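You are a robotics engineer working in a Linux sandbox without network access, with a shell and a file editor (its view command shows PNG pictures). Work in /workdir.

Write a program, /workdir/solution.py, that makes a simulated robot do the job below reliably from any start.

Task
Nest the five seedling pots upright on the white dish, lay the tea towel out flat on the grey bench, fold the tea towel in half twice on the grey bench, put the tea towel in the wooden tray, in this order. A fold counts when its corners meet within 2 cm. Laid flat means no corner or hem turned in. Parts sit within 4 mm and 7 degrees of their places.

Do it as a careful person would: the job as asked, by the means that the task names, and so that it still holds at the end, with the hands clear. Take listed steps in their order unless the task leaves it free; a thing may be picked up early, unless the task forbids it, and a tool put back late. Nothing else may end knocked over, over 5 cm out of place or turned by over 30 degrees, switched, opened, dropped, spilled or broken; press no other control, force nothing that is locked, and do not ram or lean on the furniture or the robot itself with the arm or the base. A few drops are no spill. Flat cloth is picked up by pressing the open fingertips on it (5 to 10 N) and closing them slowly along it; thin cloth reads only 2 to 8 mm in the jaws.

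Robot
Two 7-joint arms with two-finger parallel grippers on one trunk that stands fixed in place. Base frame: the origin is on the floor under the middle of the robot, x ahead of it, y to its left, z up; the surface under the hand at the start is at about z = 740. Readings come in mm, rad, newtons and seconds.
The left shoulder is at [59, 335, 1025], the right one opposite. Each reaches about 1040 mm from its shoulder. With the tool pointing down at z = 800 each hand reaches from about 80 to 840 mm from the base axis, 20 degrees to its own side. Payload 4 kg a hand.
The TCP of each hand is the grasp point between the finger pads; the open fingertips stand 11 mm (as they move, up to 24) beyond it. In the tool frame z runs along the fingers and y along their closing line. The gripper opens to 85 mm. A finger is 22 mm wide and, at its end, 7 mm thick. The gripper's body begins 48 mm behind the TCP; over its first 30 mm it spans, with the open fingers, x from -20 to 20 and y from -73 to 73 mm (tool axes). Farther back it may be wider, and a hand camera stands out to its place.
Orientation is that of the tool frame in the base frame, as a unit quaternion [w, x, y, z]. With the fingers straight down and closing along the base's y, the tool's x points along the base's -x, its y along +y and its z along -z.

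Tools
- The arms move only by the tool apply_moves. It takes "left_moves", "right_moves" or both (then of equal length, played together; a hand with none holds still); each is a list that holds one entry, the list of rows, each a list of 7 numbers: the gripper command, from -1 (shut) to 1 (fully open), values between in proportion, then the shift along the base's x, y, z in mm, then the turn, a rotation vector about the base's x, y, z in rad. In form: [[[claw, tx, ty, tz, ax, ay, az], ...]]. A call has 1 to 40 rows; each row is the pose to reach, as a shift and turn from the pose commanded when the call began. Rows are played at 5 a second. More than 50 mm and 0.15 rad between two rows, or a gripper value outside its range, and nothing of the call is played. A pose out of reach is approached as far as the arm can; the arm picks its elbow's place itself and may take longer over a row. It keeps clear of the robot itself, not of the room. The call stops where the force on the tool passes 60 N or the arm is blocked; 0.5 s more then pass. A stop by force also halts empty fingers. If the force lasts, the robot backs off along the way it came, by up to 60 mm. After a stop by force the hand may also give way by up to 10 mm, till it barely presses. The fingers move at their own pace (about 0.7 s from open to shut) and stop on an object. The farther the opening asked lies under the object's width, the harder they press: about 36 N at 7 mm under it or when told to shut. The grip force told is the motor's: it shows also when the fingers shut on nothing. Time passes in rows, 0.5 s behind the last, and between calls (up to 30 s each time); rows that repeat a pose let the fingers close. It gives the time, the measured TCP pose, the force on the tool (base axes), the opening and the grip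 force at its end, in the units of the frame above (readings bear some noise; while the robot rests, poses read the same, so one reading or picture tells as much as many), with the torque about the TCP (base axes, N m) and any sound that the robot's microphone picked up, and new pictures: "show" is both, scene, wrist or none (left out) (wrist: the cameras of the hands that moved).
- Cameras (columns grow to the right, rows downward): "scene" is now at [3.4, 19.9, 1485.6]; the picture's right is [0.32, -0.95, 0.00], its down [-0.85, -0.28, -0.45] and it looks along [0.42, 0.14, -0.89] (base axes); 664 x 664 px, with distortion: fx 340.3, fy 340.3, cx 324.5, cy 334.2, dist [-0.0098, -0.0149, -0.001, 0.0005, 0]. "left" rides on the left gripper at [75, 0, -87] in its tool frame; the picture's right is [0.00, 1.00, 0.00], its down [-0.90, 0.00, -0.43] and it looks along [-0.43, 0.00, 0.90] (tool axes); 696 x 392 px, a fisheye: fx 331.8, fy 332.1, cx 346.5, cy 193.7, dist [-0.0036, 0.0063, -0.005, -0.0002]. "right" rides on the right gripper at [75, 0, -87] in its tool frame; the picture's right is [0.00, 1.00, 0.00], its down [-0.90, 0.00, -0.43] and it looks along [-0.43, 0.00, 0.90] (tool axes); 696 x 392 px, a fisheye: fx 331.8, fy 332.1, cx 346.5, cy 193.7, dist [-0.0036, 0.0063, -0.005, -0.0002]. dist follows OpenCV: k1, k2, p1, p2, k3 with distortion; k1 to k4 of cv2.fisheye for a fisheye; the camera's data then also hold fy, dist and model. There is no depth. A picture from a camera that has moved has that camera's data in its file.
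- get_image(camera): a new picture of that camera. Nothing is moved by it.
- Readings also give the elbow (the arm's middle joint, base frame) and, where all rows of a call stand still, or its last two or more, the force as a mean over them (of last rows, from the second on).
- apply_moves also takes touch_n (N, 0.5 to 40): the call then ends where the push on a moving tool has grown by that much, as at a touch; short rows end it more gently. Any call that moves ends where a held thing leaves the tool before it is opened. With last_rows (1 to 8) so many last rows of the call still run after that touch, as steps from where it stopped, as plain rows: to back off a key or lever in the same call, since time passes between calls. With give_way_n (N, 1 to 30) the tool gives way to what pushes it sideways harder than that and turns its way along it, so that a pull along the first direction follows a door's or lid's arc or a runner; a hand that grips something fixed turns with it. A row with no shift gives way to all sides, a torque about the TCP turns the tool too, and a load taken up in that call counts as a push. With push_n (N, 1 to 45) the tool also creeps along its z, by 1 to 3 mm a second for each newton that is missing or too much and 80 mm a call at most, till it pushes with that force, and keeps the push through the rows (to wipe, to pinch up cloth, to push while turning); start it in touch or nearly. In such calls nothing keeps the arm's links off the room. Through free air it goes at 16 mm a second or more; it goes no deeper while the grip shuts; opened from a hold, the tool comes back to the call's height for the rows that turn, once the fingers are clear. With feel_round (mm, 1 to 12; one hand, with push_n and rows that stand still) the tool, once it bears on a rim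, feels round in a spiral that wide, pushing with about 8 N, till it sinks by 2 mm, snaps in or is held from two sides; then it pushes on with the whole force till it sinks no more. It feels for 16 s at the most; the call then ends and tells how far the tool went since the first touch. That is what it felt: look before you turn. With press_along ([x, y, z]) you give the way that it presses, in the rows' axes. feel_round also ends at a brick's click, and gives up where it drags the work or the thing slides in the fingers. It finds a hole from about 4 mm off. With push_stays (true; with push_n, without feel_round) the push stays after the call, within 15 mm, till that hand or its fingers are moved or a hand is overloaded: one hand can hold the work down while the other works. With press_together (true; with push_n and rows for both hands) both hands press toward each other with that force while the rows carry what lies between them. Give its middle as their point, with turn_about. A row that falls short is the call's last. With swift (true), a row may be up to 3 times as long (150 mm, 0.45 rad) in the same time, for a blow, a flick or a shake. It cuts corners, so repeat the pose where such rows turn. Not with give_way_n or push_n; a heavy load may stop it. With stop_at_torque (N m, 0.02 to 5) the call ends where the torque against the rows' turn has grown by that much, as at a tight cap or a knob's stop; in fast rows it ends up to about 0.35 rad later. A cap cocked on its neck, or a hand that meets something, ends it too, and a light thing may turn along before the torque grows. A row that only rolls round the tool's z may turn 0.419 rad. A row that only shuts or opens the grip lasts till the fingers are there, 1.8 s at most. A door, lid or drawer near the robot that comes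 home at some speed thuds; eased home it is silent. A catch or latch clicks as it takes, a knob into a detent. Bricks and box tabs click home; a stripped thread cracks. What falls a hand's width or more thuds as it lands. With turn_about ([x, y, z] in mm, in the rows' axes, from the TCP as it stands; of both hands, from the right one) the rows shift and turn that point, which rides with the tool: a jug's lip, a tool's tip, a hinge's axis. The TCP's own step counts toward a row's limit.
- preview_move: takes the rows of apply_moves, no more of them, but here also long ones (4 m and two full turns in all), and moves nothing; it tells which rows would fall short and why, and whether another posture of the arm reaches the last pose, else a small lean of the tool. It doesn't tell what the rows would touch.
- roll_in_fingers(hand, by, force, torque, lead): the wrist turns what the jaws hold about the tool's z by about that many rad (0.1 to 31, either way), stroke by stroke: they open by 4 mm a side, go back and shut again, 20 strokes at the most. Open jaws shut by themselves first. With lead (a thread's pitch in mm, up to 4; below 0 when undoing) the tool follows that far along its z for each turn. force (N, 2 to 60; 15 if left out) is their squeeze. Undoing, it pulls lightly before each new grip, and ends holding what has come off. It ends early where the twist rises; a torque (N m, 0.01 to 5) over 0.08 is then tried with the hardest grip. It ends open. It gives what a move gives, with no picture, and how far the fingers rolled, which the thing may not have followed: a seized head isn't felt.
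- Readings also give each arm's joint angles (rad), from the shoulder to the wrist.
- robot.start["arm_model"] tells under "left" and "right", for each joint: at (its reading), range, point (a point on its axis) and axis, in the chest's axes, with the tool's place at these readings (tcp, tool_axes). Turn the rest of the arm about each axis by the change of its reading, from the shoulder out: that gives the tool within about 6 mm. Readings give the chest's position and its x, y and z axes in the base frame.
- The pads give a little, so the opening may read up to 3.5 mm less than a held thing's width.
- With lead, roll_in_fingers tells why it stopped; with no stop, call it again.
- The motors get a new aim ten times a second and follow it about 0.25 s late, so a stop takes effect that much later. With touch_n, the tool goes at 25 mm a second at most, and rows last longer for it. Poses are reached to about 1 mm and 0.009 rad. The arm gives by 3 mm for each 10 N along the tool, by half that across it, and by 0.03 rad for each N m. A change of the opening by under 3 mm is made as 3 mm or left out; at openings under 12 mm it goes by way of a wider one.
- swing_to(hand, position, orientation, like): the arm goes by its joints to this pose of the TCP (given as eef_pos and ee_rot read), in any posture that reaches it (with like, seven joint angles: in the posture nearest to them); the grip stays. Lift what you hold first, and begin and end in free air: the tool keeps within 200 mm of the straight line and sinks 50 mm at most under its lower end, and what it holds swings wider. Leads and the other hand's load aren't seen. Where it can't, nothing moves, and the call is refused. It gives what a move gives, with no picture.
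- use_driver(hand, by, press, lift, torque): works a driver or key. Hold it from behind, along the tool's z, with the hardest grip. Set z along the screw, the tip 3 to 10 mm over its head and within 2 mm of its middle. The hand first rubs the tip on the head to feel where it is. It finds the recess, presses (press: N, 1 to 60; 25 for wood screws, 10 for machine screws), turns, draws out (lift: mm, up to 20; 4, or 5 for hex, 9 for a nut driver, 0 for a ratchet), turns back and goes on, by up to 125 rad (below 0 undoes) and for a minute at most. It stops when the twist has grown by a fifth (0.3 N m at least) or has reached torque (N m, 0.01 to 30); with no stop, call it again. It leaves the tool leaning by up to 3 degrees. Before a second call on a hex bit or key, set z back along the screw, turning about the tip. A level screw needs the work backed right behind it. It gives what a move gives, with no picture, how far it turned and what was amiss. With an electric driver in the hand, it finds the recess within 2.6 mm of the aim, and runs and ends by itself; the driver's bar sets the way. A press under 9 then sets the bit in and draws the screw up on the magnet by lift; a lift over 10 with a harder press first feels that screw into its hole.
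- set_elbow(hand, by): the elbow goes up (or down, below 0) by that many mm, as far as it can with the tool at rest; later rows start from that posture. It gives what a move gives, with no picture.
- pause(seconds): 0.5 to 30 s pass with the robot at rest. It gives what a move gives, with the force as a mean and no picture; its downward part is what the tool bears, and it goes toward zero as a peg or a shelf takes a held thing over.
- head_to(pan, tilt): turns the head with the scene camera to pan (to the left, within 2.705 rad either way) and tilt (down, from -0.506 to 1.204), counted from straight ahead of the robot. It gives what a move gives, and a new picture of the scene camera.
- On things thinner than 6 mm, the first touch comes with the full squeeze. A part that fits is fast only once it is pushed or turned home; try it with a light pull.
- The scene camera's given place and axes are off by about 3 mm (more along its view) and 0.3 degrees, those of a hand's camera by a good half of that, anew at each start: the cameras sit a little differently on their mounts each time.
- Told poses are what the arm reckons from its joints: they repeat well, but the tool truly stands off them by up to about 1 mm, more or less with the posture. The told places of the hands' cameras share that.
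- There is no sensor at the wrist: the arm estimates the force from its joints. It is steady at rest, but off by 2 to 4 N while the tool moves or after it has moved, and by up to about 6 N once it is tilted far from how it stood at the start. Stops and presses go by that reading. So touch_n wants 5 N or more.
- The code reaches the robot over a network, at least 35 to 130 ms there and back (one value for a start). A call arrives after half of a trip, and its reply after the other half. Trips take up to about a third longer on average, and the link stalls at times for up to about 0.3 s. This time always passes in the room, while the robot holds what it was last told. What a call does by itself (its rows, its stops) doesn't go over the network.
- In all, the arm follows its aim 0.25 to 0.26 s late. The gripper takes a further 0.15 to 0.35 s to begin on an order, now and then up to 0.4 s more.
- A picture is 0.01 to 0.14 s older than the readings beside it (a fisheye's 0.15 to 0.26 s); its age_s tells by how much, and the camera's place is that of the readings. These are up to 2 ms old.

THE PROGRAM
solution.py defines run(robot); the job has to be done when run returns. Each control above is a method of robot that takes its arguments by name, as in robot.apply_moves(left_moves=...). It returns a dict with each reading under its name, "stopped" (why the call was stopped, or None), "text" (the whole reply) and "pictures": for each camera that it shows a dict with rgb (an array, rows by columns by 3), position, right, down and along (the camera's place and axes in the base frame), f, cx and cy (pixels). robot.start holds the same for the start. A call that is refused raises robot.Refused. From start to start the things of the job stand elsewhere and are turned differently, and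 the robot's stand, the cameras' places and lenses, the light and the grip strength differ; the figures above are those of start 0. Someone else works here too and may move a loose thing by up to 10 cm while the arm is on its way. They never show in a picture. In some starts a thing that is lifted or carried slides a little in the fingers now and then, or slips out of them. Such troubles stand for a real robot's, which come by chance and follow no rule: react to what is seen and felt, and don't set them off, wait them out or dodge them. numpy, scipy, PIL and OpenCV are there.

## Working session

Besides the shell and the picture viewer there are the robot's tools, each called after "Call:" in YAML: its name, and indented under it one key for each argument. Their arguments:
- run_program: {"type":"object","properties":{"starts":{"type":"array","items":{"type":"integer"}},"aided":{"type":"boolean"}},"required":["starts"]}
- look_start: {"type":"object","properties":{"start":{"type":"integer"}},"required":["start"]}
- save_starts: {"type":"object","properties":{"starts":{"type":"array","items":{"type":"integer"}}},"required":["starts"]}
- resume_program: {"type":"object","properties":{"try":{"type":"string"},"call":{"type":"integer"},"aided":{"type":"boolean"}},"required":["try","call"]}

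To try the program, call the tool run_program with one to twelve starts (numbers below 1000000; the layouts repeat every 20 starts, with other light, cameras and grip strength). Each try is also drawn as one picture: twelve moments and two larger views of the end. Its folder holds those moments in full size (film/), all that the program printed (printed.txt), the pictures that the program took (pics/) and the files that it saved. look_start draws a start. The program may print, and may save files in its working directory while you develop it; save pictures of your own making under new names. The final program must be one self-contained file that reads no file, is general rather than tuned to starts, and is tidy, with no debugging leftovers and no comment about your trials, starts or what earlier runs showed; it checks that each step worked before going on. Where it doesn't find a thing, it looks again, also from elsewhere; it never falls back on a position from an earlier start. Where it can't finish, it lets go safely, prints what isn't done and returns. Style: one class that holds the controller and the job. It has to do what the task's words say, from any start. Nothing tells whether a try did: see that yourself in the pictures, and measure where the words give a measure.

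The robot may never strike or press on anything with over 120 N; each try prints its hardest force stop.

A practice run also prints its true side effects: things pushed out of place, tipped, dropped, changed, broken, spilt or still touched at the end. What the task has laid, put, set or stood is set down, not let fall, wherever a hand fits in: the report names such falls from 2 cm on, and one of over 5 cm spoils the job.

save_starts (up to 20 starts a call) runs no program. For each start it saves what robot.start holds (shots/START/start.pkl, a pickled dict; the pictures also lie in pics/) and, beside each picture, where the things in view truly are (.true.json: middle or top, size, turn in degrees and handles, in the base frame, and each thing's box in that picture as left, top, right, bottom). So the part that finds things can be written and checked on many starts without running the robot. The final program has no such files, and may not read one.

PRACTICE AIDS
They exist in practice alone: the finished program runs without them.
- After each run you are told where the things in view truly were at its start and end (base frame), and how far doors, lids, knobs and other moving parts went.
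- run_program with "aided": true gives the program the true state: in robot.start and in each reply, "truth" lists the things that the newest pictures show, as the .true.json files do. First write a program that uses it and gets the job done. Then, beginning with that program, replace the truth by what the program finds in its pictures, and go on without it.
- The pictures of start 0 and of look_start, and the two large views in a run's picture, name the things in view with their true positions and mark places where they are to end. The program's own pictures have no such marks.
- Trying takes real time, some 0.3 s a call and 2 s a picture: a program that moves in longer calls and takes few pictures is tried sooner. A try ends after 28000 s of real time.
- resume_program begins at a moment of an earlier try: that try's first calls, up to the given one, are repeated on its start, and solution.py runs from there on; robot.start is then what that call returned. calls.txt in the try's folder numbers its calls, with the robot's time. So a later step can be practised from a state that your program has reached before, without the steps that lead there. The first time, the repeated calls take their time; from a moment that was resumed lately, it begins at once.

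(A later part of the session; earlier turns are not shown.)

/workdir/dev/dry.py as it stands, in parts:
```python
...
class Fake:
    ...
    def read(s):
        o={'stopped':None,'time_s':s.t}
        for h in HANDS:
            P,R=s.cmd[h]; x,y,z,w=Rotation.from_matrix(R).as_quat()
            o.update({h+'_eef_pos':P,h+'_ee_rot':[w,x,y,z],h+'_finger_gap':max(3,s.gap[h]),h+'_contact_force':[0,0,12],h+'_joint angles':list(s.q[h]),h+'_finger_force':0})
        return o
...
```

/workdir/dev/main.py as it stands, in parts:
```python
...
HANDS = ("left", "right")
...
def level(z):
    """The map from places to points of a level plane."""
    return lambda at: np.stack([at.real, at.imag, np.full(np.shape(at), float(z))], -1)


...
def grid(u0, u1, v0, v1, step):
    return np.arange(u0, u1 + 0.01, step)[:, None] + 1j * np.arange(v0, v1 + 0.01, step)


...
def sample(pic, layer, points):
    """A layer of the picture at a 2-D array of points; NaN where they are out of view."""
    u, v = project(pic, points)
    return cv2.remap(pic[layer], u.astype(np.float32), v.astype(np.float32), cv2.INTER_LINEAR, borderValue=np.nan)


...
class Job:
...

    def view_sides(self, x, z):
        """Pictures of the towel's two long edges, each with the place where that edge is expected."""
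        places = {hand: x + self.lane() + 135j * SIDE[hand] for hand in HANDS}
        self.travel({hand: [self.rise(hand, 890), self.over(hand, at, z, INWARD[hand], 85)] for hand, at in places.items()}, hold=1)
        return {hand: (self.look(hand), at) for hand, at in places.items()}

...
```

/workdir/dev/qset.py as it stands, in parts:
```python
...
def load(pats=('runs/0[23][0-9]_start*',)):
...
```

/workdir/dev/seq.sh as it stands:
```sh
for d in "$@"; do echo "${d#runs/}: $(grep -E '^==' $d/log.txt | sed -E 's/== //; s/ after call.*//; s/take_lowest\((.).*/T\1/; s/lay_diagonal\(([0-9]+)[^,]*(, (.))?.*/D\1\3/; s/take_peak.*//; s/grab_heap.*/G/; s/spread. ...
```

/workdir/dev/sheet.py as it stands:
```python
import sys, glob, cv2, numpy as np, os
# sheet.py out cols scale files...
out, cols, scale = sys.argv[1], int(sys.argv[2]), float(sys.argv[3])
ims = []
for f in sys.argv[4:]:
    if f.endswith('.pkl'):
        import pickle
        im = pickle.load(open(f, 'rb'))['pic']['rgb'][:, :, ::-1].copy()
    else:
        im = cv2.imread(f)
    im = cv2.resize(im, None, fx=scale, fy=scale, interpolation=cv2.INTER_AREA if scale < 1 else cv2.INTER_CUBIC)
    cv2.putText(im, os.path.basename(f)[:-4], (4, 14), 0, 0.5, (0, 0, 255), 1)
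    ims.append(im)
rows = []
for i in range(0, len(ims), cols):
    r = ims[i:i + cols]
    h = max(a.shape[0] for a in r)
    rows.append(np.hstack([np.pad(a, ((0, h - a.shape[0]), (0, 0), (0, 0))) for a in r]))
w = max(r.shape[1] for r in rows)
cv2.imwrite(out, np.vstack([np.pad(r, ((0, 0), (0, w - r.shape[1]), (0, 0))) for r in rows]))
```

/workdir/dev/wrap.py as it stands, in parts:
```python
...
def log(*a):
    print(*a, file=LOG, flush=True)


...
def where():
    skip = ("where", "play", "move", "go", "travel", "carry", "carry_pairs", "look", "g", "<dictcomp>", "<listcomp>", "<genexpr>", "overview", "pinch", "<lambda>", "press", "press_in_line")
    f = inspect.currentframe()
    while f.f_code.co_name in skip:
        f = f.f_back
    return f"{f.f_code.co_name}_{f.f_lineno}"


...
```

```bash
cd /workdir; f(){ awk -v a=$2 -v b=$3 '{t=$1; sub(/s\/.*/,"",t); if ($1 ~ /^[0-9]+s\//) T=t+0} T>=a && T<=b' runs/031_start$1/log.txt | grep -vE "find_stripes|^    s[0-9]" | sed -E 's/ J\[[^]]*\]//g; s/ gf [0-9]+//g' | cut -c1-210; }; echo 216; f 216 1436 1468; echo 219; f 219 1618 1645; echo; grep -h -A2 "draw_in_1178" runs/031*/log.txt | grep draw_in | sed -E 's/ J\[[^]]*\]//g; s/ gf [0-9]+//g' | awk '{print $2,$6,$7,$9,$13,$14,$16}' | paste - - - | sed 's/draw_in_11..//g'; python dev/sheet.py /tmp/a.png 3 0.75 runs/031_start208/s119*.pkl runs/031_start210/s098*.pkl runs/031_start216/s172*.pkl runs/031_start219/s172*.pkl $(ls runs/031_start214/s*survey_quarter*.pkl | sed -n 2p) $(ls runs/031_start216/s*survey_quarter*.pkl | sed -n 2,3p) runs/031_start216/s170*.pkl runs/031_start210/s09[56]*quarter*.pkl
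```

```text
216
1437s/4898 park_560 | l 449.0+560.9j z999.7 F[0.2,-1.0,1.2] gap 85.1 | r 449.3-558.2j z1000.3 F[0.6,-0.9,-0.9] gap 85.1 
      find_tray -> (478.4-171.4j, <-22.3, 318.1, 232.5)
1445s/4909 enter_line_1123 | l 658.0-24.4j z901.0 F[-0.3,-0.4,0.6] gap 65.2 | r 476.3-175.4j z899.7 F[0.3,-1.5,-0.9] gap 64.4 
1448s/4916 draw_in_1176 | l 637.4-20.0j z745.3 F[-1.0,-0.8,0.5] gap 65.2 | r 457.4+45.4j z745.4 F[0.2,-1.7,-1.2] gap 64.4 
1449s/4921 bear_down_811 | l 638.4-19.5j z735.9 F[-3.4,0.0,7.3] gap 65.5 | r 459.0+45.1j z735.9 F[-1.4,-4.8,13.7] gap 65.5 
1451s/4929 bear_down_811 | l 638.1-20.3j z735.8 F[-5.4,0.3,13.8] gap 64.1 | r 458.9+44.8j z735.7 F[-1.2,-5.1,13.7] gap 65.5 
1453s/4944 draw_in_1178 | l 649.5+6.6j z743.3 F[-3.1,-3.8,13.1] gap 7.6 | r 474.2+74.7j z742.3 F[1.3,-6.4,14.0] gap 7.6 
1461s/4999 draw_in_1183 | l 548.9-245.5j z753.1 F[-4.2,2.9,8.3] gap 7.2 | r 377.3-164.4j z763.8 F[8.0,12.1,34.2] gap 3.2 MISS 15 
1463s/5013 draw_in_1184 | l 540.8-270.1j z751.1 F[-1.2,0.4,4.7] gap 54.0 | r 357.0-200.3j z746.4 F[1.1,-1.1,-1.2] gap 55.3 MISS 23 
1466s/5020 leave_line_1130 | l 538.2-270.1j z874.5 F[-1.4,-0.2,1.1] gap 53.6 | r 358.1-200.4j z880.2 F[0.1,0.4,-1.2] gap 54.0 
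1468s/5023 leave_line_1132 | r 378.6-380.1j z880.1 F[0.6,-0.1,-0.3] gap 54.0 | l 538.7-269.9j z930.0 F[-1.6,-0.7,0.4] gap 53.6 
219
1623s/5319 enter_line_1123 | l 603.8-97.3j z900.3 F[0.1,2.5,-0.4] gap 64.0 | r 415.6-281.5j z899.7 F[1.9,0.6,0.3] gap 64.0 
1626s/5326 draw_in_1176 | l 585.1-94.2j z745.3 F[-1.0,3.4,0.3] gap 64.0 | r 395.6-60.1j z746.3 F[2.0,-3.0,5.1] gap 68.4 
1627s/5330 bear_down_811 | l 585.6-95.7j z735.7 F[-4.4,4.8,10.3] gap 65.2 | r 395.6-60.2j z740.1 F[1.8,-3.0,4.2] gap 69.2 
1628s/5336 bear_down_811 | l 585.6-96.1j z735.4 F[-5.8,5.5,13.5] gap 66.0 | r 396.5-57.8j z736.5 F[1.1,-2.6,9.8] gap 70.4 
1630s/5344 bear_down_811 | l 585.6-96.1j z735.3 F[-5.8,4.9,15.0] gap 66.0 | r 397.8-55.0j z735.4 F[1.3,-0.2,10.8] gap 71.2 
1631s/5351 bear_down_811 | l 585.6-95.9j z735.4 F[-5.2,4.8,13.8] gap 66.0 | r 397.9-54.8j z734.9 F[0.4,-1.4,13.7] gap 71.6 
1634s/5369 draw_in_1178 | l 593.0-68.2j z743.6 F[-0.8,-0.8,13.4] gap 6.0 | r 403.9-26.7j z742.1 F[1.4,-5.4,19.2] gap 38.4 
1642s/5424 draw_in_1183 | l 479.8-310.7j z752.2 F[1.2,5.3,8.1] gap 4.8 | r 306.6-230.6j z749.7 F[1.9,0.7,3.6] gap 1.2 
1644s/5437 draw_in_1184 | l 466.5-333.4j z747.2 F[2.0,3.7,2.2] gap 55.2 | r 293.5-254.6j z747.8 F[1.2,2.0,0.4] gap 54.4 

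 z743.6 F[-1.5,-0.7,13.1] 6.9 z743.0 F[0.7,-4.7,14.6] 10.9	 z752.4 F[-2.8,3.8,4.0] 5.9 z751.0 F[1.1,1.5,3.6] 5.3	 z751.9 F[0.9,3.4,4.2] 55.1 z750.4 F[-1.2,1.7,0.4] 54.5
 z743.7 F[-0.6,0.2,20.2] 15.5 z743.4 F[3.2,-1.9,13.8] 7.9	 z752.7 F[-0.8,5.3,7.1] 15.5 z752.1 F[-0.6,2.6,1.3] 7.6	 z753.5 F[0.1,3.1,2.6] 15.5 z756.8 F[-1.1,1.2,-0.2] 7.6
 z744.8 F[0.4,-4.1,13.9] 7.7 z743.3 F[0.8,3.2,14.4] 7.7	 z752.9 F[-2.0,-0.3,4.7] 5.9 z751.9 F[1.6,3.5,2.9] 6.8	 z755.1 F[-0.7,-0.4,1.1] 5.9 z755.5 F[1.3,1.6,0.0] 6.8
 z744.3 F[-0.7,-2.5,17.1] 5.9 z743.5 F[3.8,-2.6,14.8] 4.8	 z752.7 F[-2.8,-0.6,5.5] 4.4 z751.4 F[2.0,3.9,1.7] 4.0	 z752.2 F[0.4,-0.3,3.8] 55.2 z750.3 F[0.3,2.8,0.0] 53.9
 z744.1 F[-2.0,-6.7,13.1] 4.1 z742.4 F[2.8,-5.1,13.8] 14.3	 z753.7 F[-2.4,-0.2,4.4] 4.1 z753.1 F[0.3,5.4,8.7] 12.2	 z755.0 F[-0.6,-0.7,2.8] 4.1 z753.5 F[0.3,2.2,1.6] 12.2
 z744.4 F[-2.0,-0.8,16.3] 7.5 z742.7 F[2.4,0.4,14.3] 8.8	 z755.3 F[-2.6,0.6,4.3] 6.8 z750.4 F[-0.5,3.6,3.3] 7.5	 z755.9 F[-1.5,0.0,2.0] 6.8 z755.8 F[0.9,-0.9,-3.2] 7.5
 z744.4 F[-3.5,0.5,14.6] 6.0 z743.3 F[0.2,-3.8,13.4] 4.0	 z752.0 F[-1.7,2.3,5.7] 4.4 z752.3 F[3.0,1.0,4.0] 4.4	 z751.3 F[-0.2,3.0,4.2] 54.4 z751.4 F[1.9,-1.0,2.0] 54.0
 z744.5 F[-1.6,-2.3,15.0] 11.2 z743.5 F[1.1,-2.6,15.7] 7.2	 z755.5 F[-1.2,2.9,7.3] 8.8 z753.3 F[0.2,0.4,2.2] 6.4	 z755.5 F[0.7,1.9,4.5] 8.8 z756.5 F[-0.2,0.7,2.5] 6.4
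 z742.5 F[-1.6,0.9,17.9] 4.8 z744.0 F[0.4,-2.0,12.4] 4.0	 z751.4 F[-1.0,2.5,3.8] 4.0 z755.2 F[3.9,-0.2,2.2] 3.6	 z752.7 F[-2.1,1.4,1.1] 4.0 z756.8 F[1.9,-0.3,3.0] 3.6
 z744.6 F[1.0,-2.6,16.1] 5.9 z743.0 F[0.1,-1.1,14.8] 3.6	 z753.0 F[-0.3,1.6,6.5] 4.9 z751.1 F[1.6,0.6,3.1] 3.6	 z754.2 F[-2.1,-0.6,2.9] 4.9 z755.5 F[1.9,-0.5,0.5] 3.6
 z744.5 F[-0.2,-2.5,17.0] 5.9 z742.6 F[-1.4,1.0,12.8] 4.0	 z752.3 F[0.1,2.2,7.5] 4.9 z750.1 F[0.8,2.7,4.2] 3.6	 z750.5 F[0.8,0.9,5.3] 54.4 z748.3 F[-1.9,1.3,1.7] 53.6
 z743.9 F[0.0,-3.7,13.8] 7.6 z742.8 F[1.2,-2.6,12.9] 7.2	 z752.4 F[-2.8,-0.4,2.7] 7.2 z750.2 F[2.5,3.4,1.8] 6.8	 z750.3 F[0.2,0.2,-0.7] 54.4 z749.1 F[-1.1,2.5,0.0] 54.4
 z743.2 F[-1.4,-3.4,15.6] 12.8 z742.9 F[-2.2,1.9,13.8] 8.8	 z751.1 F[0.1,1.0,7.1] 11.6 r 305.6-189.6j F[-0.8,-0.1,2.3]	 z752.7 F[0.1,-0.2,0.3] 12.0 z756.2 F[-2.5,-0.1,0.5] 8.0
 z744.6 F[0.2,0.3,15.6] 4.8 z743.1 F[0.4,-5.7,15.0] 6.8	 z752.9 F[-0.7,2.7,8.1] 4.4 z751.1 F[-0.4,1.4,3.6] 5.2	 z751.0 F[0.8,1.2,5.5] 54.4 z750.4 F[-1.9,-0.6,2.0] 54.4
 z744.3 F[-0.8,-2.7,12.6] 8.0 z743.7 F[-1.4,-5.2,14.0] 8.0	 z751.6 F[0.3,2.6,5.9] 7.2 z750.5 F[-3.8,0.9,4.5] 7.6	 z750.0 F[-0.7,1.5,4.3] 54.4 z749.8 F[-2.8,0.5,1.7] 54.0
 z744.6 F[-1.0,-5.5,13.2] 4.3 z742.4 F[0.9,-5.5,13.7] 7.6	 z752.7 F[-1.4,2.1,8.4] 4.3 z749.4 F[1.9,-0.1,4.7] 7.2	 z750.4 F[-1.6,-0.2,4.6] 54.7 z747.1 F[1.8,1.3,-1.2] 54.0
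 z743.3 F[-3.1,-3.8,13.1] 7.6 z742.3 F[1.3,-6.4,14.0] 7.6	 z753.1 F[-4.2,2.9,8.3] 7.2 z763.8 F[8.0,12.1,34.2] 3.2	 z751.1 F[-1.2,0.4,4.7] 54.0 z746.4 F[1.1,-1.1,-1.2] 55.3
 z745.1 F[-3.9,-2.4,14.3] 12.8 z743.0 F[-1.1,-4.0,14.4] 6.4	 z755.3 F[0.3,5.3,10.9] 11.6 z750.1 F[1.8,1.6,3.2] 6.0	 z749.3 F[2.0,3.1,5.2] 56.0 z749.3 F[-0.1,0.1,-0.4] 54.0
 z743.6 F[-0.8,-0.8,13.4] 6.0 z742.1 F[1.4,-5.4,19.2] 38.4	 z752.2 F[1.2,5.3,8.1] 4.8 z749.7 F[1.9,0.7,3.6] 1.2	 z747.2 F[2.0,3.7,2.2] 55.2 z747.8 F[1.2,2.0,0.4] 54.4
```

View /tmp/a.png

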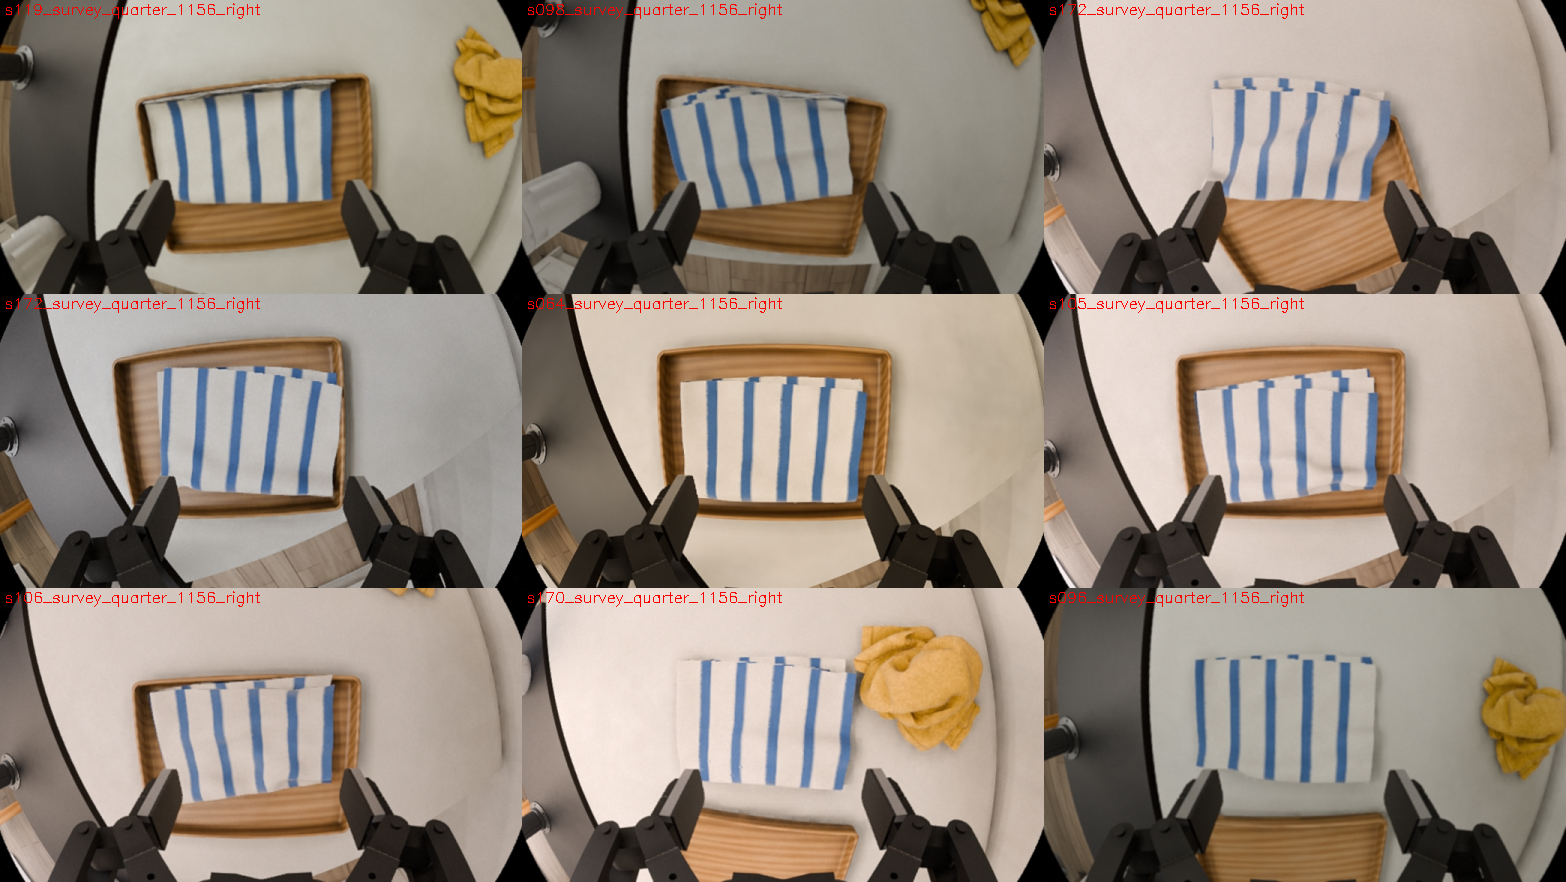

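```bash
cd /workdir; python - <<'E'
import re,glob,pickle,sys,cv2,numpy as np
sys.path.insert(0,'dev'); from main import *
ims=[]
for d in sorted(glob.glob('runs/031_*')):
    L=open(d+'/log.txt').read().splitlines()
    for i,l in enumerate(L):
        if l.startswith('FLAT1') and not re.match(r'FLAT1 seen -?\d',l):
            fs=[x.split()[0] for x in L[i-16:i] if 'view_sides' in x and x.startswith('    s')][-2:]
            P=[pickle.load(open(f'{d}/{f}.pkl','rb')) for f in fs]
            y=np.mean([p['state'][h+'_eef_pos'][1] for p in P[:1] for h in HANDS])
            cells=(1j*y+grid(160,760,-240,240,2.0))[::-1,::-1]
            a,b=(sample(dict(p['pic'],c=p['pic']['rgb'].astype(np.float32)),'c',level(742)(cells)) for p in P)
            im=np.where((cells.imag>y)[...,None],a,b); im=np.nan_to_num(im).clip(0,255).astype(np.uint8)[:,:,::-1].copy()
            cv2.putText(im,d[-3:]+' '+l.split('true')[1][:6],(4,14),0,0.5,(0,0,255),1); ims.append(im)
while len(ims)%6: ims.append(ims[0]*0)
cv2.imwrite('/tmp/a.png',np.vstack([np.hstack(ims[i:i+6]) for i in range(0,len(ims),6)]))
E
grep -E "^[0-9]+s/" runs/031_start201/log.txt | awk '{print $1,$2}' | grep -E "fold_once_1077|lower_pot|draw_in_1176|fold_again_1149|survey_quarter" | tail -9 | tr '\n' ' '; grep -E "^[0-9]+s/" runs/031_start201/log.txt | awk '{print $1,$2}' | grep -E "draw_in_1176|fold_again_1149|survey_quarter" | head -4 | tr '\n' ' '; sh dev/seq.sh runs/031_*
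```

```text
909s/2815 fold_again_1149 921s/2832 survey_quarter_1155 1984s/6300 fold_once_1077 1991s/6319 fold_once_1077 2038s/6441 fold_again_1149 2052s/6448 survey_quarter_1155 2069s/6460 draw_in_1176 2098s/6528 survey_quarter_1155 2108s/6552 survey_quarter_1155 438s/1111 fold_again_1149 451s/1126 survey_quarter_1155 467s/1147 draw_in_1176 497s/1261 survey_quarter_1155 031_start200: N G Tl Tr D552l Tl D576r S [ the towel does not lie flat t=347] G Tl Tr Tl Tr Tl D537l Tl D563r S [ the towel does not lie flat t=696] G Tl Tr Tl Tr D533l Tl D563r S [ the towel does not lie flat t=1029] G Tl Tr D547l Tl D556r S [ the towel does not lie flat t=1390] G Tl Tr D571l Tl D564r S [ the towel does not lie flat t=1642] G Tl Tr Tl D562l [ the towel slipped out t=1805] N 
031_start201: N G Tl Tr D568l Tl D571r S F1 F2 ST [ done t=497] G Tl Tr Tl D573l Tr D572l Tl D581r S F1 F2 [ the corners of the second fold do not meet t=921] G Tl Tr D577l Tl D488r Tl D499r Tl [ the towel does not hang open t=1201] G Tl Tr D620l Tl D538r S [ a corner of the towel does not show t=1465] G Tl Tr D548l Tl [ the towel slipped out t=1651] G Tl Tr D581l Tl D551r S F1 F2 ST square_up(((583.5-89.9j, <-165.0, False, True), 5 N 
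031_start203: N G Tl Tr D571l Tr D562l Tr D567l Tl D582r S F1 F2 ST [ done t=635] G Tl Tr Tl Tr D550l Tl D573r Tl D558r S F1 F2 ST square_up(((546.5-87.2j, <-157.5, True, True), 49 [ done t=1153] G Tl Tr Tl [ the towel does not hang open t=1399] G Tl Tr D555l Tl D568r S F1 F2 [ the corners of the second fold do not meet t=1762] N 
031_start204: N G Tl [ the towel slipped out t=166] G Tl Tr D562l Tl D585r S F1 F2 [ the corners of the second fold do not meet t=515] G Tl Tr Tl [ the towel does not hang open t=678] G Tl Tr Tl [ the towel does not hang open t=825] G Tl Tr Tl D565l Tl D530r Tl D547r S [ the towel does not lie flat t=1172] G Tl Tr D570l Tl [ the towel's lowest corner could not be taken t=1398] G Tl Tr D569l Tl D568r S F1 F2 [ the corners of the second fold do not meet t=1735] G Tl Tr D575l Tl D557r S F1 F2 [ the corners of the second fold do not meet t=2032] N 
031_start208: N G Tl Tr D564l Tl D542r Tl D529r S [ a corner of the towel does not show t=604] G Tl Tr Tl D555l Tl D570r S F1 F2 ST [ done t=1008] G Tl Tr Tl [ the towel does not hang open t=1168] G Tl Tr Tl D549l Tr D558l Tl D555r S F1 F2 ST N 
031_start210: N G Tl Tr D563l Tl D588r S F1 F2 ST square_up(((521.6-143.0j, <-177.4, False, True), [ the corners do not meet in the tray t=480] G Tl Tr Tl D558l Tl D569r S F1 F2 ST [ done t=888] G Tl Tr Tl [ the towel does not hang open t=1089] G Tl Tr D554l Tl D577r S F1 F2 ST square_up(((529.9-228.7j, <171.0, False, True), 3 [ the corners do not meet in the tray t=1478] G Tl Tr Tl D553l Tl D596r Tl D610r Tl D612r [ no corner of the towel sticks out t=1832] N 
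031_start212: N G Tl Tr Tl D539l Tl D543r S F1 F2 ST square_up(((593.3-28.8j, <-167.2, True, True), 50 [ done t=537] G Tl Tr D550l Tl D570r Tl D568r Tl D562r [ no corner of the towel sticks out t=846] G Tl Tr D573l Tl D568r Tl D560r S [ a corner of the towel does not show t=1146] G Tl Tr Tl Tr D584l Tl D526r S F1 F2 ST square_up(((583.1-22.2j, <-165.9, True, True), 50 N 
031_start213: N G Tl Tr Tl D556l Tl D573r S F1 F2 [ the towel's top layer is out of shape t=445] G Tl Tr Tl D550l Tl D540r S F1 F2 ST [ done t=872] G Tl Tr D559l Tl D560r S [ the towel does not lie flat t=1110] G Tl Tr Tl Tr D559l Tl D598r S F1 F2 [ the corners of the second fold do not meet t=1489] G Tl Tr D550l Tl D570r S F1 F2 [ the corners of the second fold do not meet t=1875] N 
031_start214: N G Tl Tr Tl D542l Tr D570l Tl D576r S F1 F2 ST square_up(((554.3-194.3j, <152.2, False, True), 3 [ done t=572] G Tl Tr Tl [ the towel does not hang open t=733] G Tl Tr D574l Tl D568r S F1 F2 ST square_up(((541.2-176.8j, <157.5, True, True), 37 [ done t=1122] G Tl Tr Tl Tr Tl D538l Tl D558r S F1 F2 ST square_up(((545.1-190.0j, <154.9, False, True), 3 N 
031_start216: N G Tl Tr D557l Tl D584r S [ the towel does not lie flat t=449] G Tl Tr D573l Tl D580r S F1 F2 ST square_up(((614.4-164.0j, <158.2, False, True), 4 [ done t=823] G Tl Tr D580l Tl D569r Tl D588r Tl D583r [ no corner of the towel sticks out t=1097] G Tl Tr D551l Tl D579r S F1 F2 ST [ the towel's top layer is out of shape t=1479] G Tl Tr D547l Tl D503r Tl D513r Tl D512r [ no corner of the towel sticks out t=1766] N 
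031_start217: N G Tl Tr Tl D549l Tr D544l Tl D573r S [ the towel does not lie flat t=505] G Tl Tr D551l Tl D542r S [ the towel does not lie flat t=759] G Tl Tr Tl Tr Tl D517l Tr D557l Tl D558r S [ the towel does not lie flat t=1185] G Tl Tr Tl D566l Tl D543r Tl D533r S [ the towel slipped out t=1471] G Tl Tr Tl D535l Tl D566r Tl D541r Tl D558r [ no corner of the towel sticks out t=1833] N 
031_start219: N G Tl Tr D636l Tl D592r S [ the towel does not lie flat t=354] G Tl Tr D581l Tl D557r S F1 F2 ST square_up(((547.2-216.5j, <156.2, True, True), 37 [ done t=729] G Tl Tr D572l Tl D563r S F1 F2 [ the corners of the second fold do not meet t=1043] G Tl Tr D583l Tl D569r Tl [ the towel slipped out t=1275] G Tl Tr D557l Tl D559r S F1 F2 ST square_up(((565.1-233.7j, <147.3, True, True), 37 N 
```

View /tmp/a.png

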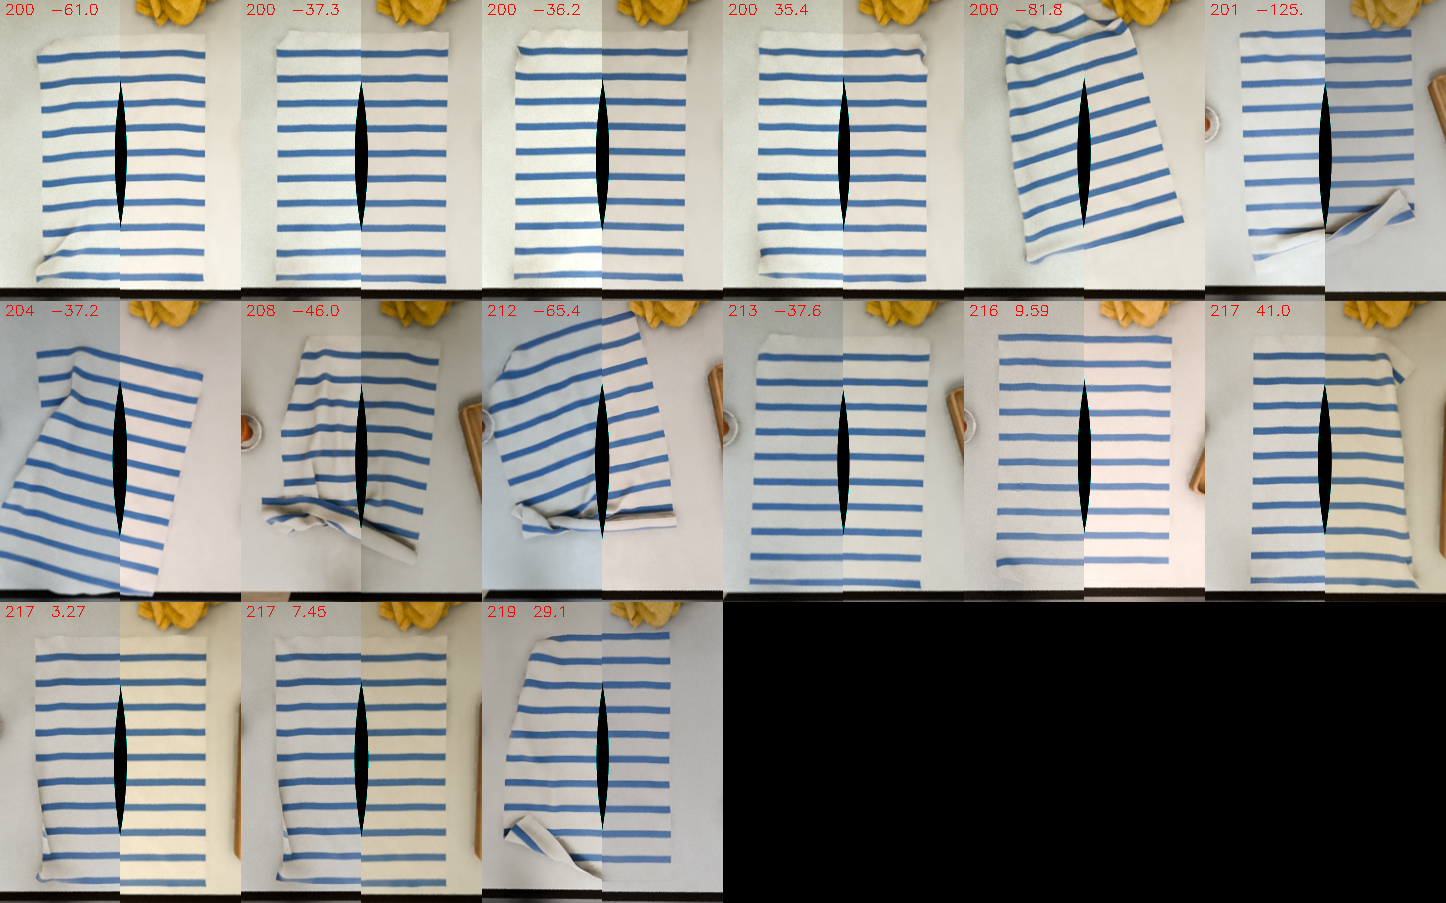

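```bash
cd /workdir && wc -l dev/main.py && sed -n 1,330p dev/main.py
```

```text
1264 dev/main.py
"""Nest the seedling pots on the dish, lay the tea towel flat, fold it twice and put it in the tray.

Places and directions in a plane are complex numbers, x + iy in the base frame. A hand's pose is the
place and height of its shut fingertips, the bearing of its camera, its lean and its opening.
"""
import re
from collections import namedtuple
from contextlib import suppress

import cv2
import numpy as np
from scipy import ndimage, optimize
from scipy.spatial.transform import Rotation

HANDS = ("left", "right")
OTHER = {"left": "right", "right": "left"}
SIDE = {"left": 1, "right": -1}
INWARD = {"left": -np.pi / 2, "right": np.pi / 2}
SHOULDER = {"left": 59 + 335j, "right": 59 - 335j}
SHOULDER_Z = 1025.0
TIP = 24.0
WRIST = 334.0
REST = [-0.55, 0.4, 0.0, 1.5, 0.0, 1.3, 1.7]
BENCH = 740.0
FOOT = 540 + 0j

POT_RADIUS, POT_HEIGHT, POT_COLLAR, POT_PITCH, POTS = 29.0, 56.0, 17.0, 18.0, 5
POT_PARTS = (((8.5, 29.0), (-8.5, 29.0)), ((-8.5, 24.5), (-47.5, 17.0)))
LYING_TILT, LYING_COLLAR = 1.26, 30.0
DISH_RADIUS, DISH_HEIGHT, DISH_FLOOR = 37.0, 12.0, 4.0
LENGTH, WIDTH = 492.0, 340.0
FOLDED_LENGTH, FOLDED_WIDTH = 244.0, 166.0
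TRAY_INSIDE = 223.0
PERIOD, BAND = 49.2, 13.0
PEAK = 2.18
TAIL = 20.0
SWAY = (0.17, 0.34, 0.17, 0, -0.24, 0, 0.12, 0, -0.05, 0)
HEM = {False: BAND / 2, True: PERIOD - BAND / 2}
PATIENCE = 6500.0

Corner = namedtuple("Corner", "at axis white out")
Quarter = namedtuple("Quarter", "corner crease axis width fringe")


class Trouble(Exception):
    """A step did not work."""


def pose(at=np.nan, z=np.nan, yaw=np.nan, lean=np.nan, gap=np.nan):
    """A way point; what is left out stays as it is."""
    return np.array([at, z, yaw, lean, gap], complex)


def heading(angle):
    return np.exp(1j * angle)


def unit(vector):
    return vector / max(abs(vector), 1e-9)


def tilt(lean):
    return Rotation.from_rotvec([lean.imag, -lean.real, 0])


def tool_frame(way):
    """The TCP and the rotation of a pose."""
    turn = tilt(way[3]) * Rotation.from_euler("xz", [np.pi, way[2].real])
    return np.array([way[0].real, way[0].imag, way[1].real]) - turn.apply([0, 0, TIP]), turn


def grip(at, z, yaw, lean, beyond):
    """The pose whose fingertips reach so far beyond a point."""
    return pose(at + beyond * np.sin(abs(lean)) * unit(lean), z - beyond * np.cos(abs(lean)), yaw, lean)


def level(z):
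    """The map from places to points of a level plane."""
    return lambda at: np.stack([at.real, at.imag, np.full(np.shape(at), float(z))], -1)


def upright(foot, along):
    """The map from (length + i height) to points of an upright plane."""
    return lambda at: np.stack([foot.real + along.real * at.real, foot.imag + along.imag * at.real, at.imag], -1)


def grid(u0, u1, v0, v1, step):
    return np.arange(u0, u1 + 0.01, step)[:, None] + 1j * np.arange(v0, v1 + 0.01, step)


def project(pic, points):
    rel = points - pic["position"]
    x, y, z = rel @ pic["right"], rel @ pic["down"], rel @ pic["along"]
    k = pic["dist"]
    if pic["model"] == "fisheye":
        r = np.hypot(x, y) + 1e-9
        t = np.arctan2(r, z)
        scale = t * np.polyval([k[3], k[2], k[1], k[0], 1], t * t) / r
        u, v = x * scale, y * scale
    else:
        a, b = x / np.maximum(z, 1e-3), y / np.maximum(z, 1e-3)
        r2 = np.minimum(a * a + b * b, 2.5)
        scale = np.polyval([k[4], k[1], k[0], 1], r2)
        u = a * scale + 2 * k[2] * a * b + k[3] * (r2 + 2 * a * a)
        v = b * scale + k[2] * (r2 + 2 * b * b) + 2 * k[3] * a * b
    return np.clip(pic["f"] * u + pic["cx"], -9, 9999), np.clip(pic["fy"] * v + pic["cy"], -9, 9999)


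def sample(pic, layer, points):
    """A layer of the picture at a 2-D array of points; NaN where they are out of view."""
    u, v = project(pic, points)
    return cv2.remap(pic[layer], u.astype(np.float32), v.astype(np.float32), cv2.INTER_LINEAR, borderValue=np.nan)


def with_layers(pic):
    """Adds colour layers that are measured against the bench, so light and colour cast drop out."""
    pic = dict(pic, colour=cv2.GaussianBlur(np.asarray(pic["rgb"], np.float32), (0, 0), 0.6) + 4)
    seen = sample(pic, "colour", level(BENCH)(grid(220, 900, -400, 750, 12))).reshape(-1, 3)
    seen = seen[np.all(seen > 0, axis=1)]
    if len(seen) < 50:
        seen = pic["colour"].reshape(-1, 3)
    white = np.median(seen[seen.min(1) >= np.median(seen.min(1))], 0)
    red, green, blue = np.moveaxis(pic["colour"] / white, 2, 0).astype(np.float32)
    dark = np.maximum(red, blue) < 0.22
    pic["light"] = np.log((red + green + blue) / 3)
    pic["red"] = np.log(red / green)
    pic["yellow"] = np.log(green / blue)
    pic["blue"] = np.where(dark, np.nan, np.clip((1 - red / blue) / 0.55, 0, 1)).astype(np.float32)
    return pic


def descend(cost, start, step):
    simplex = start + np.vstack([np.zeros(len(start)), step * np.eye(len(start))])
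    return optimize.minimize(cost, start, method="Nelder-Mead", options=dict(initial_simplex=simplex, xatol=0.2))


def camera_place(pic):
    return complex(*pic["position"][:2])


def fit_rim(pic, layer, guess, z, radius, spread):
    """Fits a circle to where a layer falls off, on the side away from the camera.

    Gives its centre, the height at which it has the known radius, and the share of it that fits.
    """
    centre, size = guess, radius
    for reach in (8, 4):
        rays = unit(centre - camera_place(pic)) * heading(np.linspace(-spread, spread, 60))
        steps = size + np.arange(-reach, reach, 0.25)
        values = sample(pic, layer, level(z)(centre + rays[:, None] * steps))
        if layer == "red":
            values = np.minimum(values, 0.55)
        fall = -ndimage.gaussian_filter1d(np.nan_to_num(values, nan=9), 3, axis=1, order=1)
        edge = centre + rays * steps[fall.argmax(1)]
        fit = optimize.least_squares(lambda p: abs(edge - p[0] - 1j * p[1]) - p[2],
                                     [centre.real, centre.imag, size], loss="cauchy", f_scale=0.5)
        centre, size = complex(*fit.x[:2]), fit.x[2]
    scale = radius / size
    good = (abs(fit.fun) < 1.0) & (fall.max(1) > 0.003)
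    return (camera_place(pic) + (centre - camera_place(pic)) * scale,
            pic["position"][2] + (z - pic["position"][2]) * scale, good.mean())


def ring(inner, outer, step):
    half = step * np.ceil(outer / step)
    r = abs(grid(-half, half, -half, half, step))
    mask = ((r >= inner) & (r <= outer)).astype(np.float32)
    return mask / mask.sum()


def find_pots(pic, z):
    """Places of the pot rims that show at a height."""
    cells = grid(130, 900, -450, 900, 2.0)
    clay = (sample(pic, "red", level(z)(cells)) > 0.45).astype(np.float32)
    inside = cv2.filter2D(clay, -1, ring(0, POT_RADIUS - 2, 2.0))
    score = inside - 0.6 * cv2.filter2D(clay, -1, ring(POT_RADIUS + 1, POT_RADIUS + 7, 2.0))
    pots = []
    while score.max() > 0.55:
        pots.append(cells.flat[score.argmax()])
        score[abs(cells - pots[-1]) < 1.8 * POT_RADIUS] = 0
    return pots


def silhouette(pic, *solids):
    """The pixels covered by convex solids, each given by its points."""
    drawn = np.zeros(pic["red"].shape, np.uint8)
    for points in solids:
        cv2.fillConvexPoly(drawn, cv2.convexHull(np.c_[project(pic, points)].round().astype(np.int32)), 1)
    return drawn


def cone(at, ends):
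    """Points on the two circles, given by height and radius, that bound an upright cone."""
    return np.vstack([level(z)(at + radius * heading(np.arange(20) * np.pi / 10)) for z, radius in ends])


def fit_fallen_pot(pic, around, stack):
    """Fits the outline of a pot that lies on its side or stands on its rim; the stack may hide a part of it.

    Gives the middle of its collar and the bearing of its mouth, which is None if it points down.
    """
    hidden = silhouette(pic, *stack) > 0
    clay = (pic["red"] > 0.25) & ~hidden
    cells = around + grid(-70, 70, -70, 70, 2.0)
    seen = np.nan_to_num(sample(dict(pic, clay=clay.astype(np.float32)), "clay", level(BENCH + 25)(cells)))
    share = cv2.filter2D(seen, -1, ring(0, POT_RADIUS - 4, 2.0), borderType=cv2.BORDER_CONSTANT)
    if share.max() < 0.4:
        raise Trouble("the pot has moved")
    guess = cells.flat[(share - abs(cells - around) / 200).argmax()]
    parts = [cone(0j, part) for part in POT_PARTS]

    def fit(at, mouth, slant, z):
        def misfit(p):
            drawn = silhouette(pic, *(tilt(-slant * heading(p[2] / 30)).apply(part) + [p[0], p[1], z] for part in parts))
            halo, inside = cv2.dilate(drawn, np.ones((7, 7), np.uint8)) > drawn, drawn > 0
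            covered = (clay[inside].sum() + 0.8 * hidden[inside].sum()) / max(inside.sum(), 1)
            return 0.4 * clay[halo].sum() / max(halo.sum(), 1) - covered
        return descend(misfit, np.array([at.real, at.imag, 30 * mouth]), 8)

    lying = min((fit(guess + 12 * heading(mouth), mouth, LYING_TILT, BENCH + LYING_COLLAR)
                 for mouth in np.arange(8) * np.pi / 4), key=lambda result: result.fun)
    inverted = fit(guess, 0, np.pi, BENCH + POT_COLLAR / 2)
    best = min(lying, inverted, key=lambda result: result.fun)
    if best.fun > -0.83:
        raise Trouble("a pot does not show clearly")
    return complex(*best.x[:2]), best.x[2] / 30 if best is lying else None


def find_edge(pic, around):
    """How far ahead the bench begins."""
    cells = around.imag * 1j + grid(130, 260, -150, 150, 1.0)
    light = np.nan_to_num(sample(pic, "light", level(BENCH)(cells)))
    return np.median(cells.real[ndimage.gaussian_filter1d(light, 2, axis=0, order=1).argmax(0), 0])


def find_tray(pic):
    """The tray's middle, its long axis, its length and its width, or None."""
    cells = grid(190, 900, -550, 750, 2.0)
    red, yellow = (sample(pic, layer, level(BENCH + 28)(cells)) for layer in ("red", "yellow"))
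    wood = ndimage.binary_opening((red > 0.17) & (red < 0.5) & (yellow > 0.3) & (yellow < 1.0), np.ones((4, 4)))
    labels, _ = ndimage.label(wood)
    for k in np.argsort(-np.bincount(labels.ravel())[1:])[:3]:
        spots = cells[labels == k + 1]
        centre, size, angle = cv2.minAreaRect(np.c_[spots.real, spots.imag].astype(np.float32))
        if 200 < min(size) < 275 and 280 < max(size) < 350:
            axis = heading(np.radians(angle)) * (1 if size[0] > size[1] else 1j)
            return complex(*centre), axis * np.sign(axis.real), max(size), min(size)
    return None


def find_dish(pic, around, reach):
    """The best match for a colourless disc that is lighter than its surround all the way round."""
    cells = around + grid(-reach - 45, reach + 45, -reach - 45, reach + 45, 1.5)
    points = level(BENCH + DISH_HEIGHT)(cells)
    light = sample(pic, "light", points)
    plain = (abs(sample(pic, "red", points)) < 0.15) & (light > -0.8)
    light = cv2.GaussianBlur(np.where(plain, light, np.nan), (0, 0), 0.8)
    steps = []
    for ray in heading(np.arange(24) * np.pi / 12):
        inner, outer = (ray * r / 1.5 for r in (DISH_RADIUS - 3, DISH_RADIUS + 3))
        steps.append(np.roll(light, (-round(inner.real), -round(inner.imag)), (0, 1))
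                     - np.roll(light, (-round(outer.real), -round(outer.imag)), (0, 1)))
    score = np.clip(np.nan_to_num(steps), -0.1, 0.06).mean(0) / 0.06
    score[cv2.filter2D(plain.astype(np.float32), -1, ring(0, DISH_RADIUS - 4, 1.5)) < 0.9] = 0
    score[abs(cells - around) > reach] = 0
    return cells.flat[score.argmax()], score.max()


def stripe_depth(at, count, width):
    """How far inside the stripes a place is; the first stripe runs from 0 to i * width."""
    nearest = np.clip(np.round(at.real / PERIOD), 0, count - 1) * PERIOD
    return np.minimum(BAND / 2 - abs(at.real - nearest), abs(width) / 2 - abs(at.imag - width / 2))


def find_stripes(pic, plane, count, width, window, guess, reach, angles):
    """Fits the part of the stripe pattern inside a window.

    Gives the end of the first stripe, the direction across the stripes, and how well they fit (0 to 1).
    """
    step = 3.0
    cells = grid(*window, step)
    middle = cells.mean()
    pattern = np.clip(stripe_depth(cells, count, width) / 2, -1, 1).astype(np.float32)
    reach = step * round(reach / step)
    wide = grid(window[0] - reach, window[1] + reach, window[2] - reach, window[3] + reach, step)
    best = (-np.inf,)
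    for angle in angles:
        blue = np.nan_to_num(sample(pic, "blue", plane(guess + heading(angle) * (wide - middle))))
        _, score, _, (j, i) = cv2.minMaxLoc(cv2.matchTemplate(blue, pattern, cv2.TM_CCORR))
        if score > best[0]:
            best = score, guess + heading(angle) * (wide[i, j] - cells[0, 0]), angle
    cells = grid(*window, 1.5)
    depth = stripe_depth(cells, count, width)
    pattern = np.clip(depth / 2, -1, 1)
    arm = abs(cells[0, 0] - middle)

    def seen(p):
        return np.nan_to_num(sample(pic, "blue", plane(complex(p[0], p[1]) + heading(p[2] / arm) * (cells - middle))))

    fit = descend(lambda p: -(seen(p) * pattern).mean(), np.array([best[1].real, best[1].imag, best[2] * arm]), 3)
    blue = seen(fit.x) > 0.5
    quality = blue[depth > 2.5].mean() - blue[depth < -3].sum() / (depth > 0).sum()
    axis = heading(fit.x[2] / arm)
    return complex(*fit.x[:2]) - axis * middle, axis, quality


def sharp_rise(profile):
    """The highest rise near the middle of a profile, over and above the slope beside it."""
    smooth = ndimage.uniform_filter1d(profile, 4)
    rise = smooth[6:] - smooth[:-6]
    return (rise[6:-6] - np.maximum(np.minimum(rise[:-12], rise[12:]), 0)).max()


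def white_corner(pic, tip, axis, side):
    """Whether both edges of a white corner show at a place, and whether they run on right to its tip.

    They are compared with the long edge between the first two stripes.
    """
    cells = grid(-14, 80, -14, 66, 1.0)
    points = level(BENCH + 2)(tip + axis * (cells.real + 1j * side * cells.imag))
    light, red, yellow = (sample(pic, layer, points) for layer in ("light", "red", "yellow"))
    if not (light[16:43] > np.median(light[39:43]) - 0.45).all() or yellow[16:43].max() > 0.4:
        return False, False
    cloth = light + 2 * red + yellow
    least = np.fmax(0.01, np.array([0.3, 0.2]) * sharp_rise(cloth[69:94, :29].mean(0)))
    edges = sharp_rise(cloth[18:43, :29].mean(0)), sharp_rise(cloth[:29, 22:].mean(1))
    ends = sharp_rise(cloth[16:29, :29].mean(0)), sharp_rise(cloth[:29, 16:29].mean(1))
    return all(edges > least) or min(ends) > 0.012 and sum(ends) > 0.05, sum(ends) > min(sum(edges) / 2, 0.04)
```

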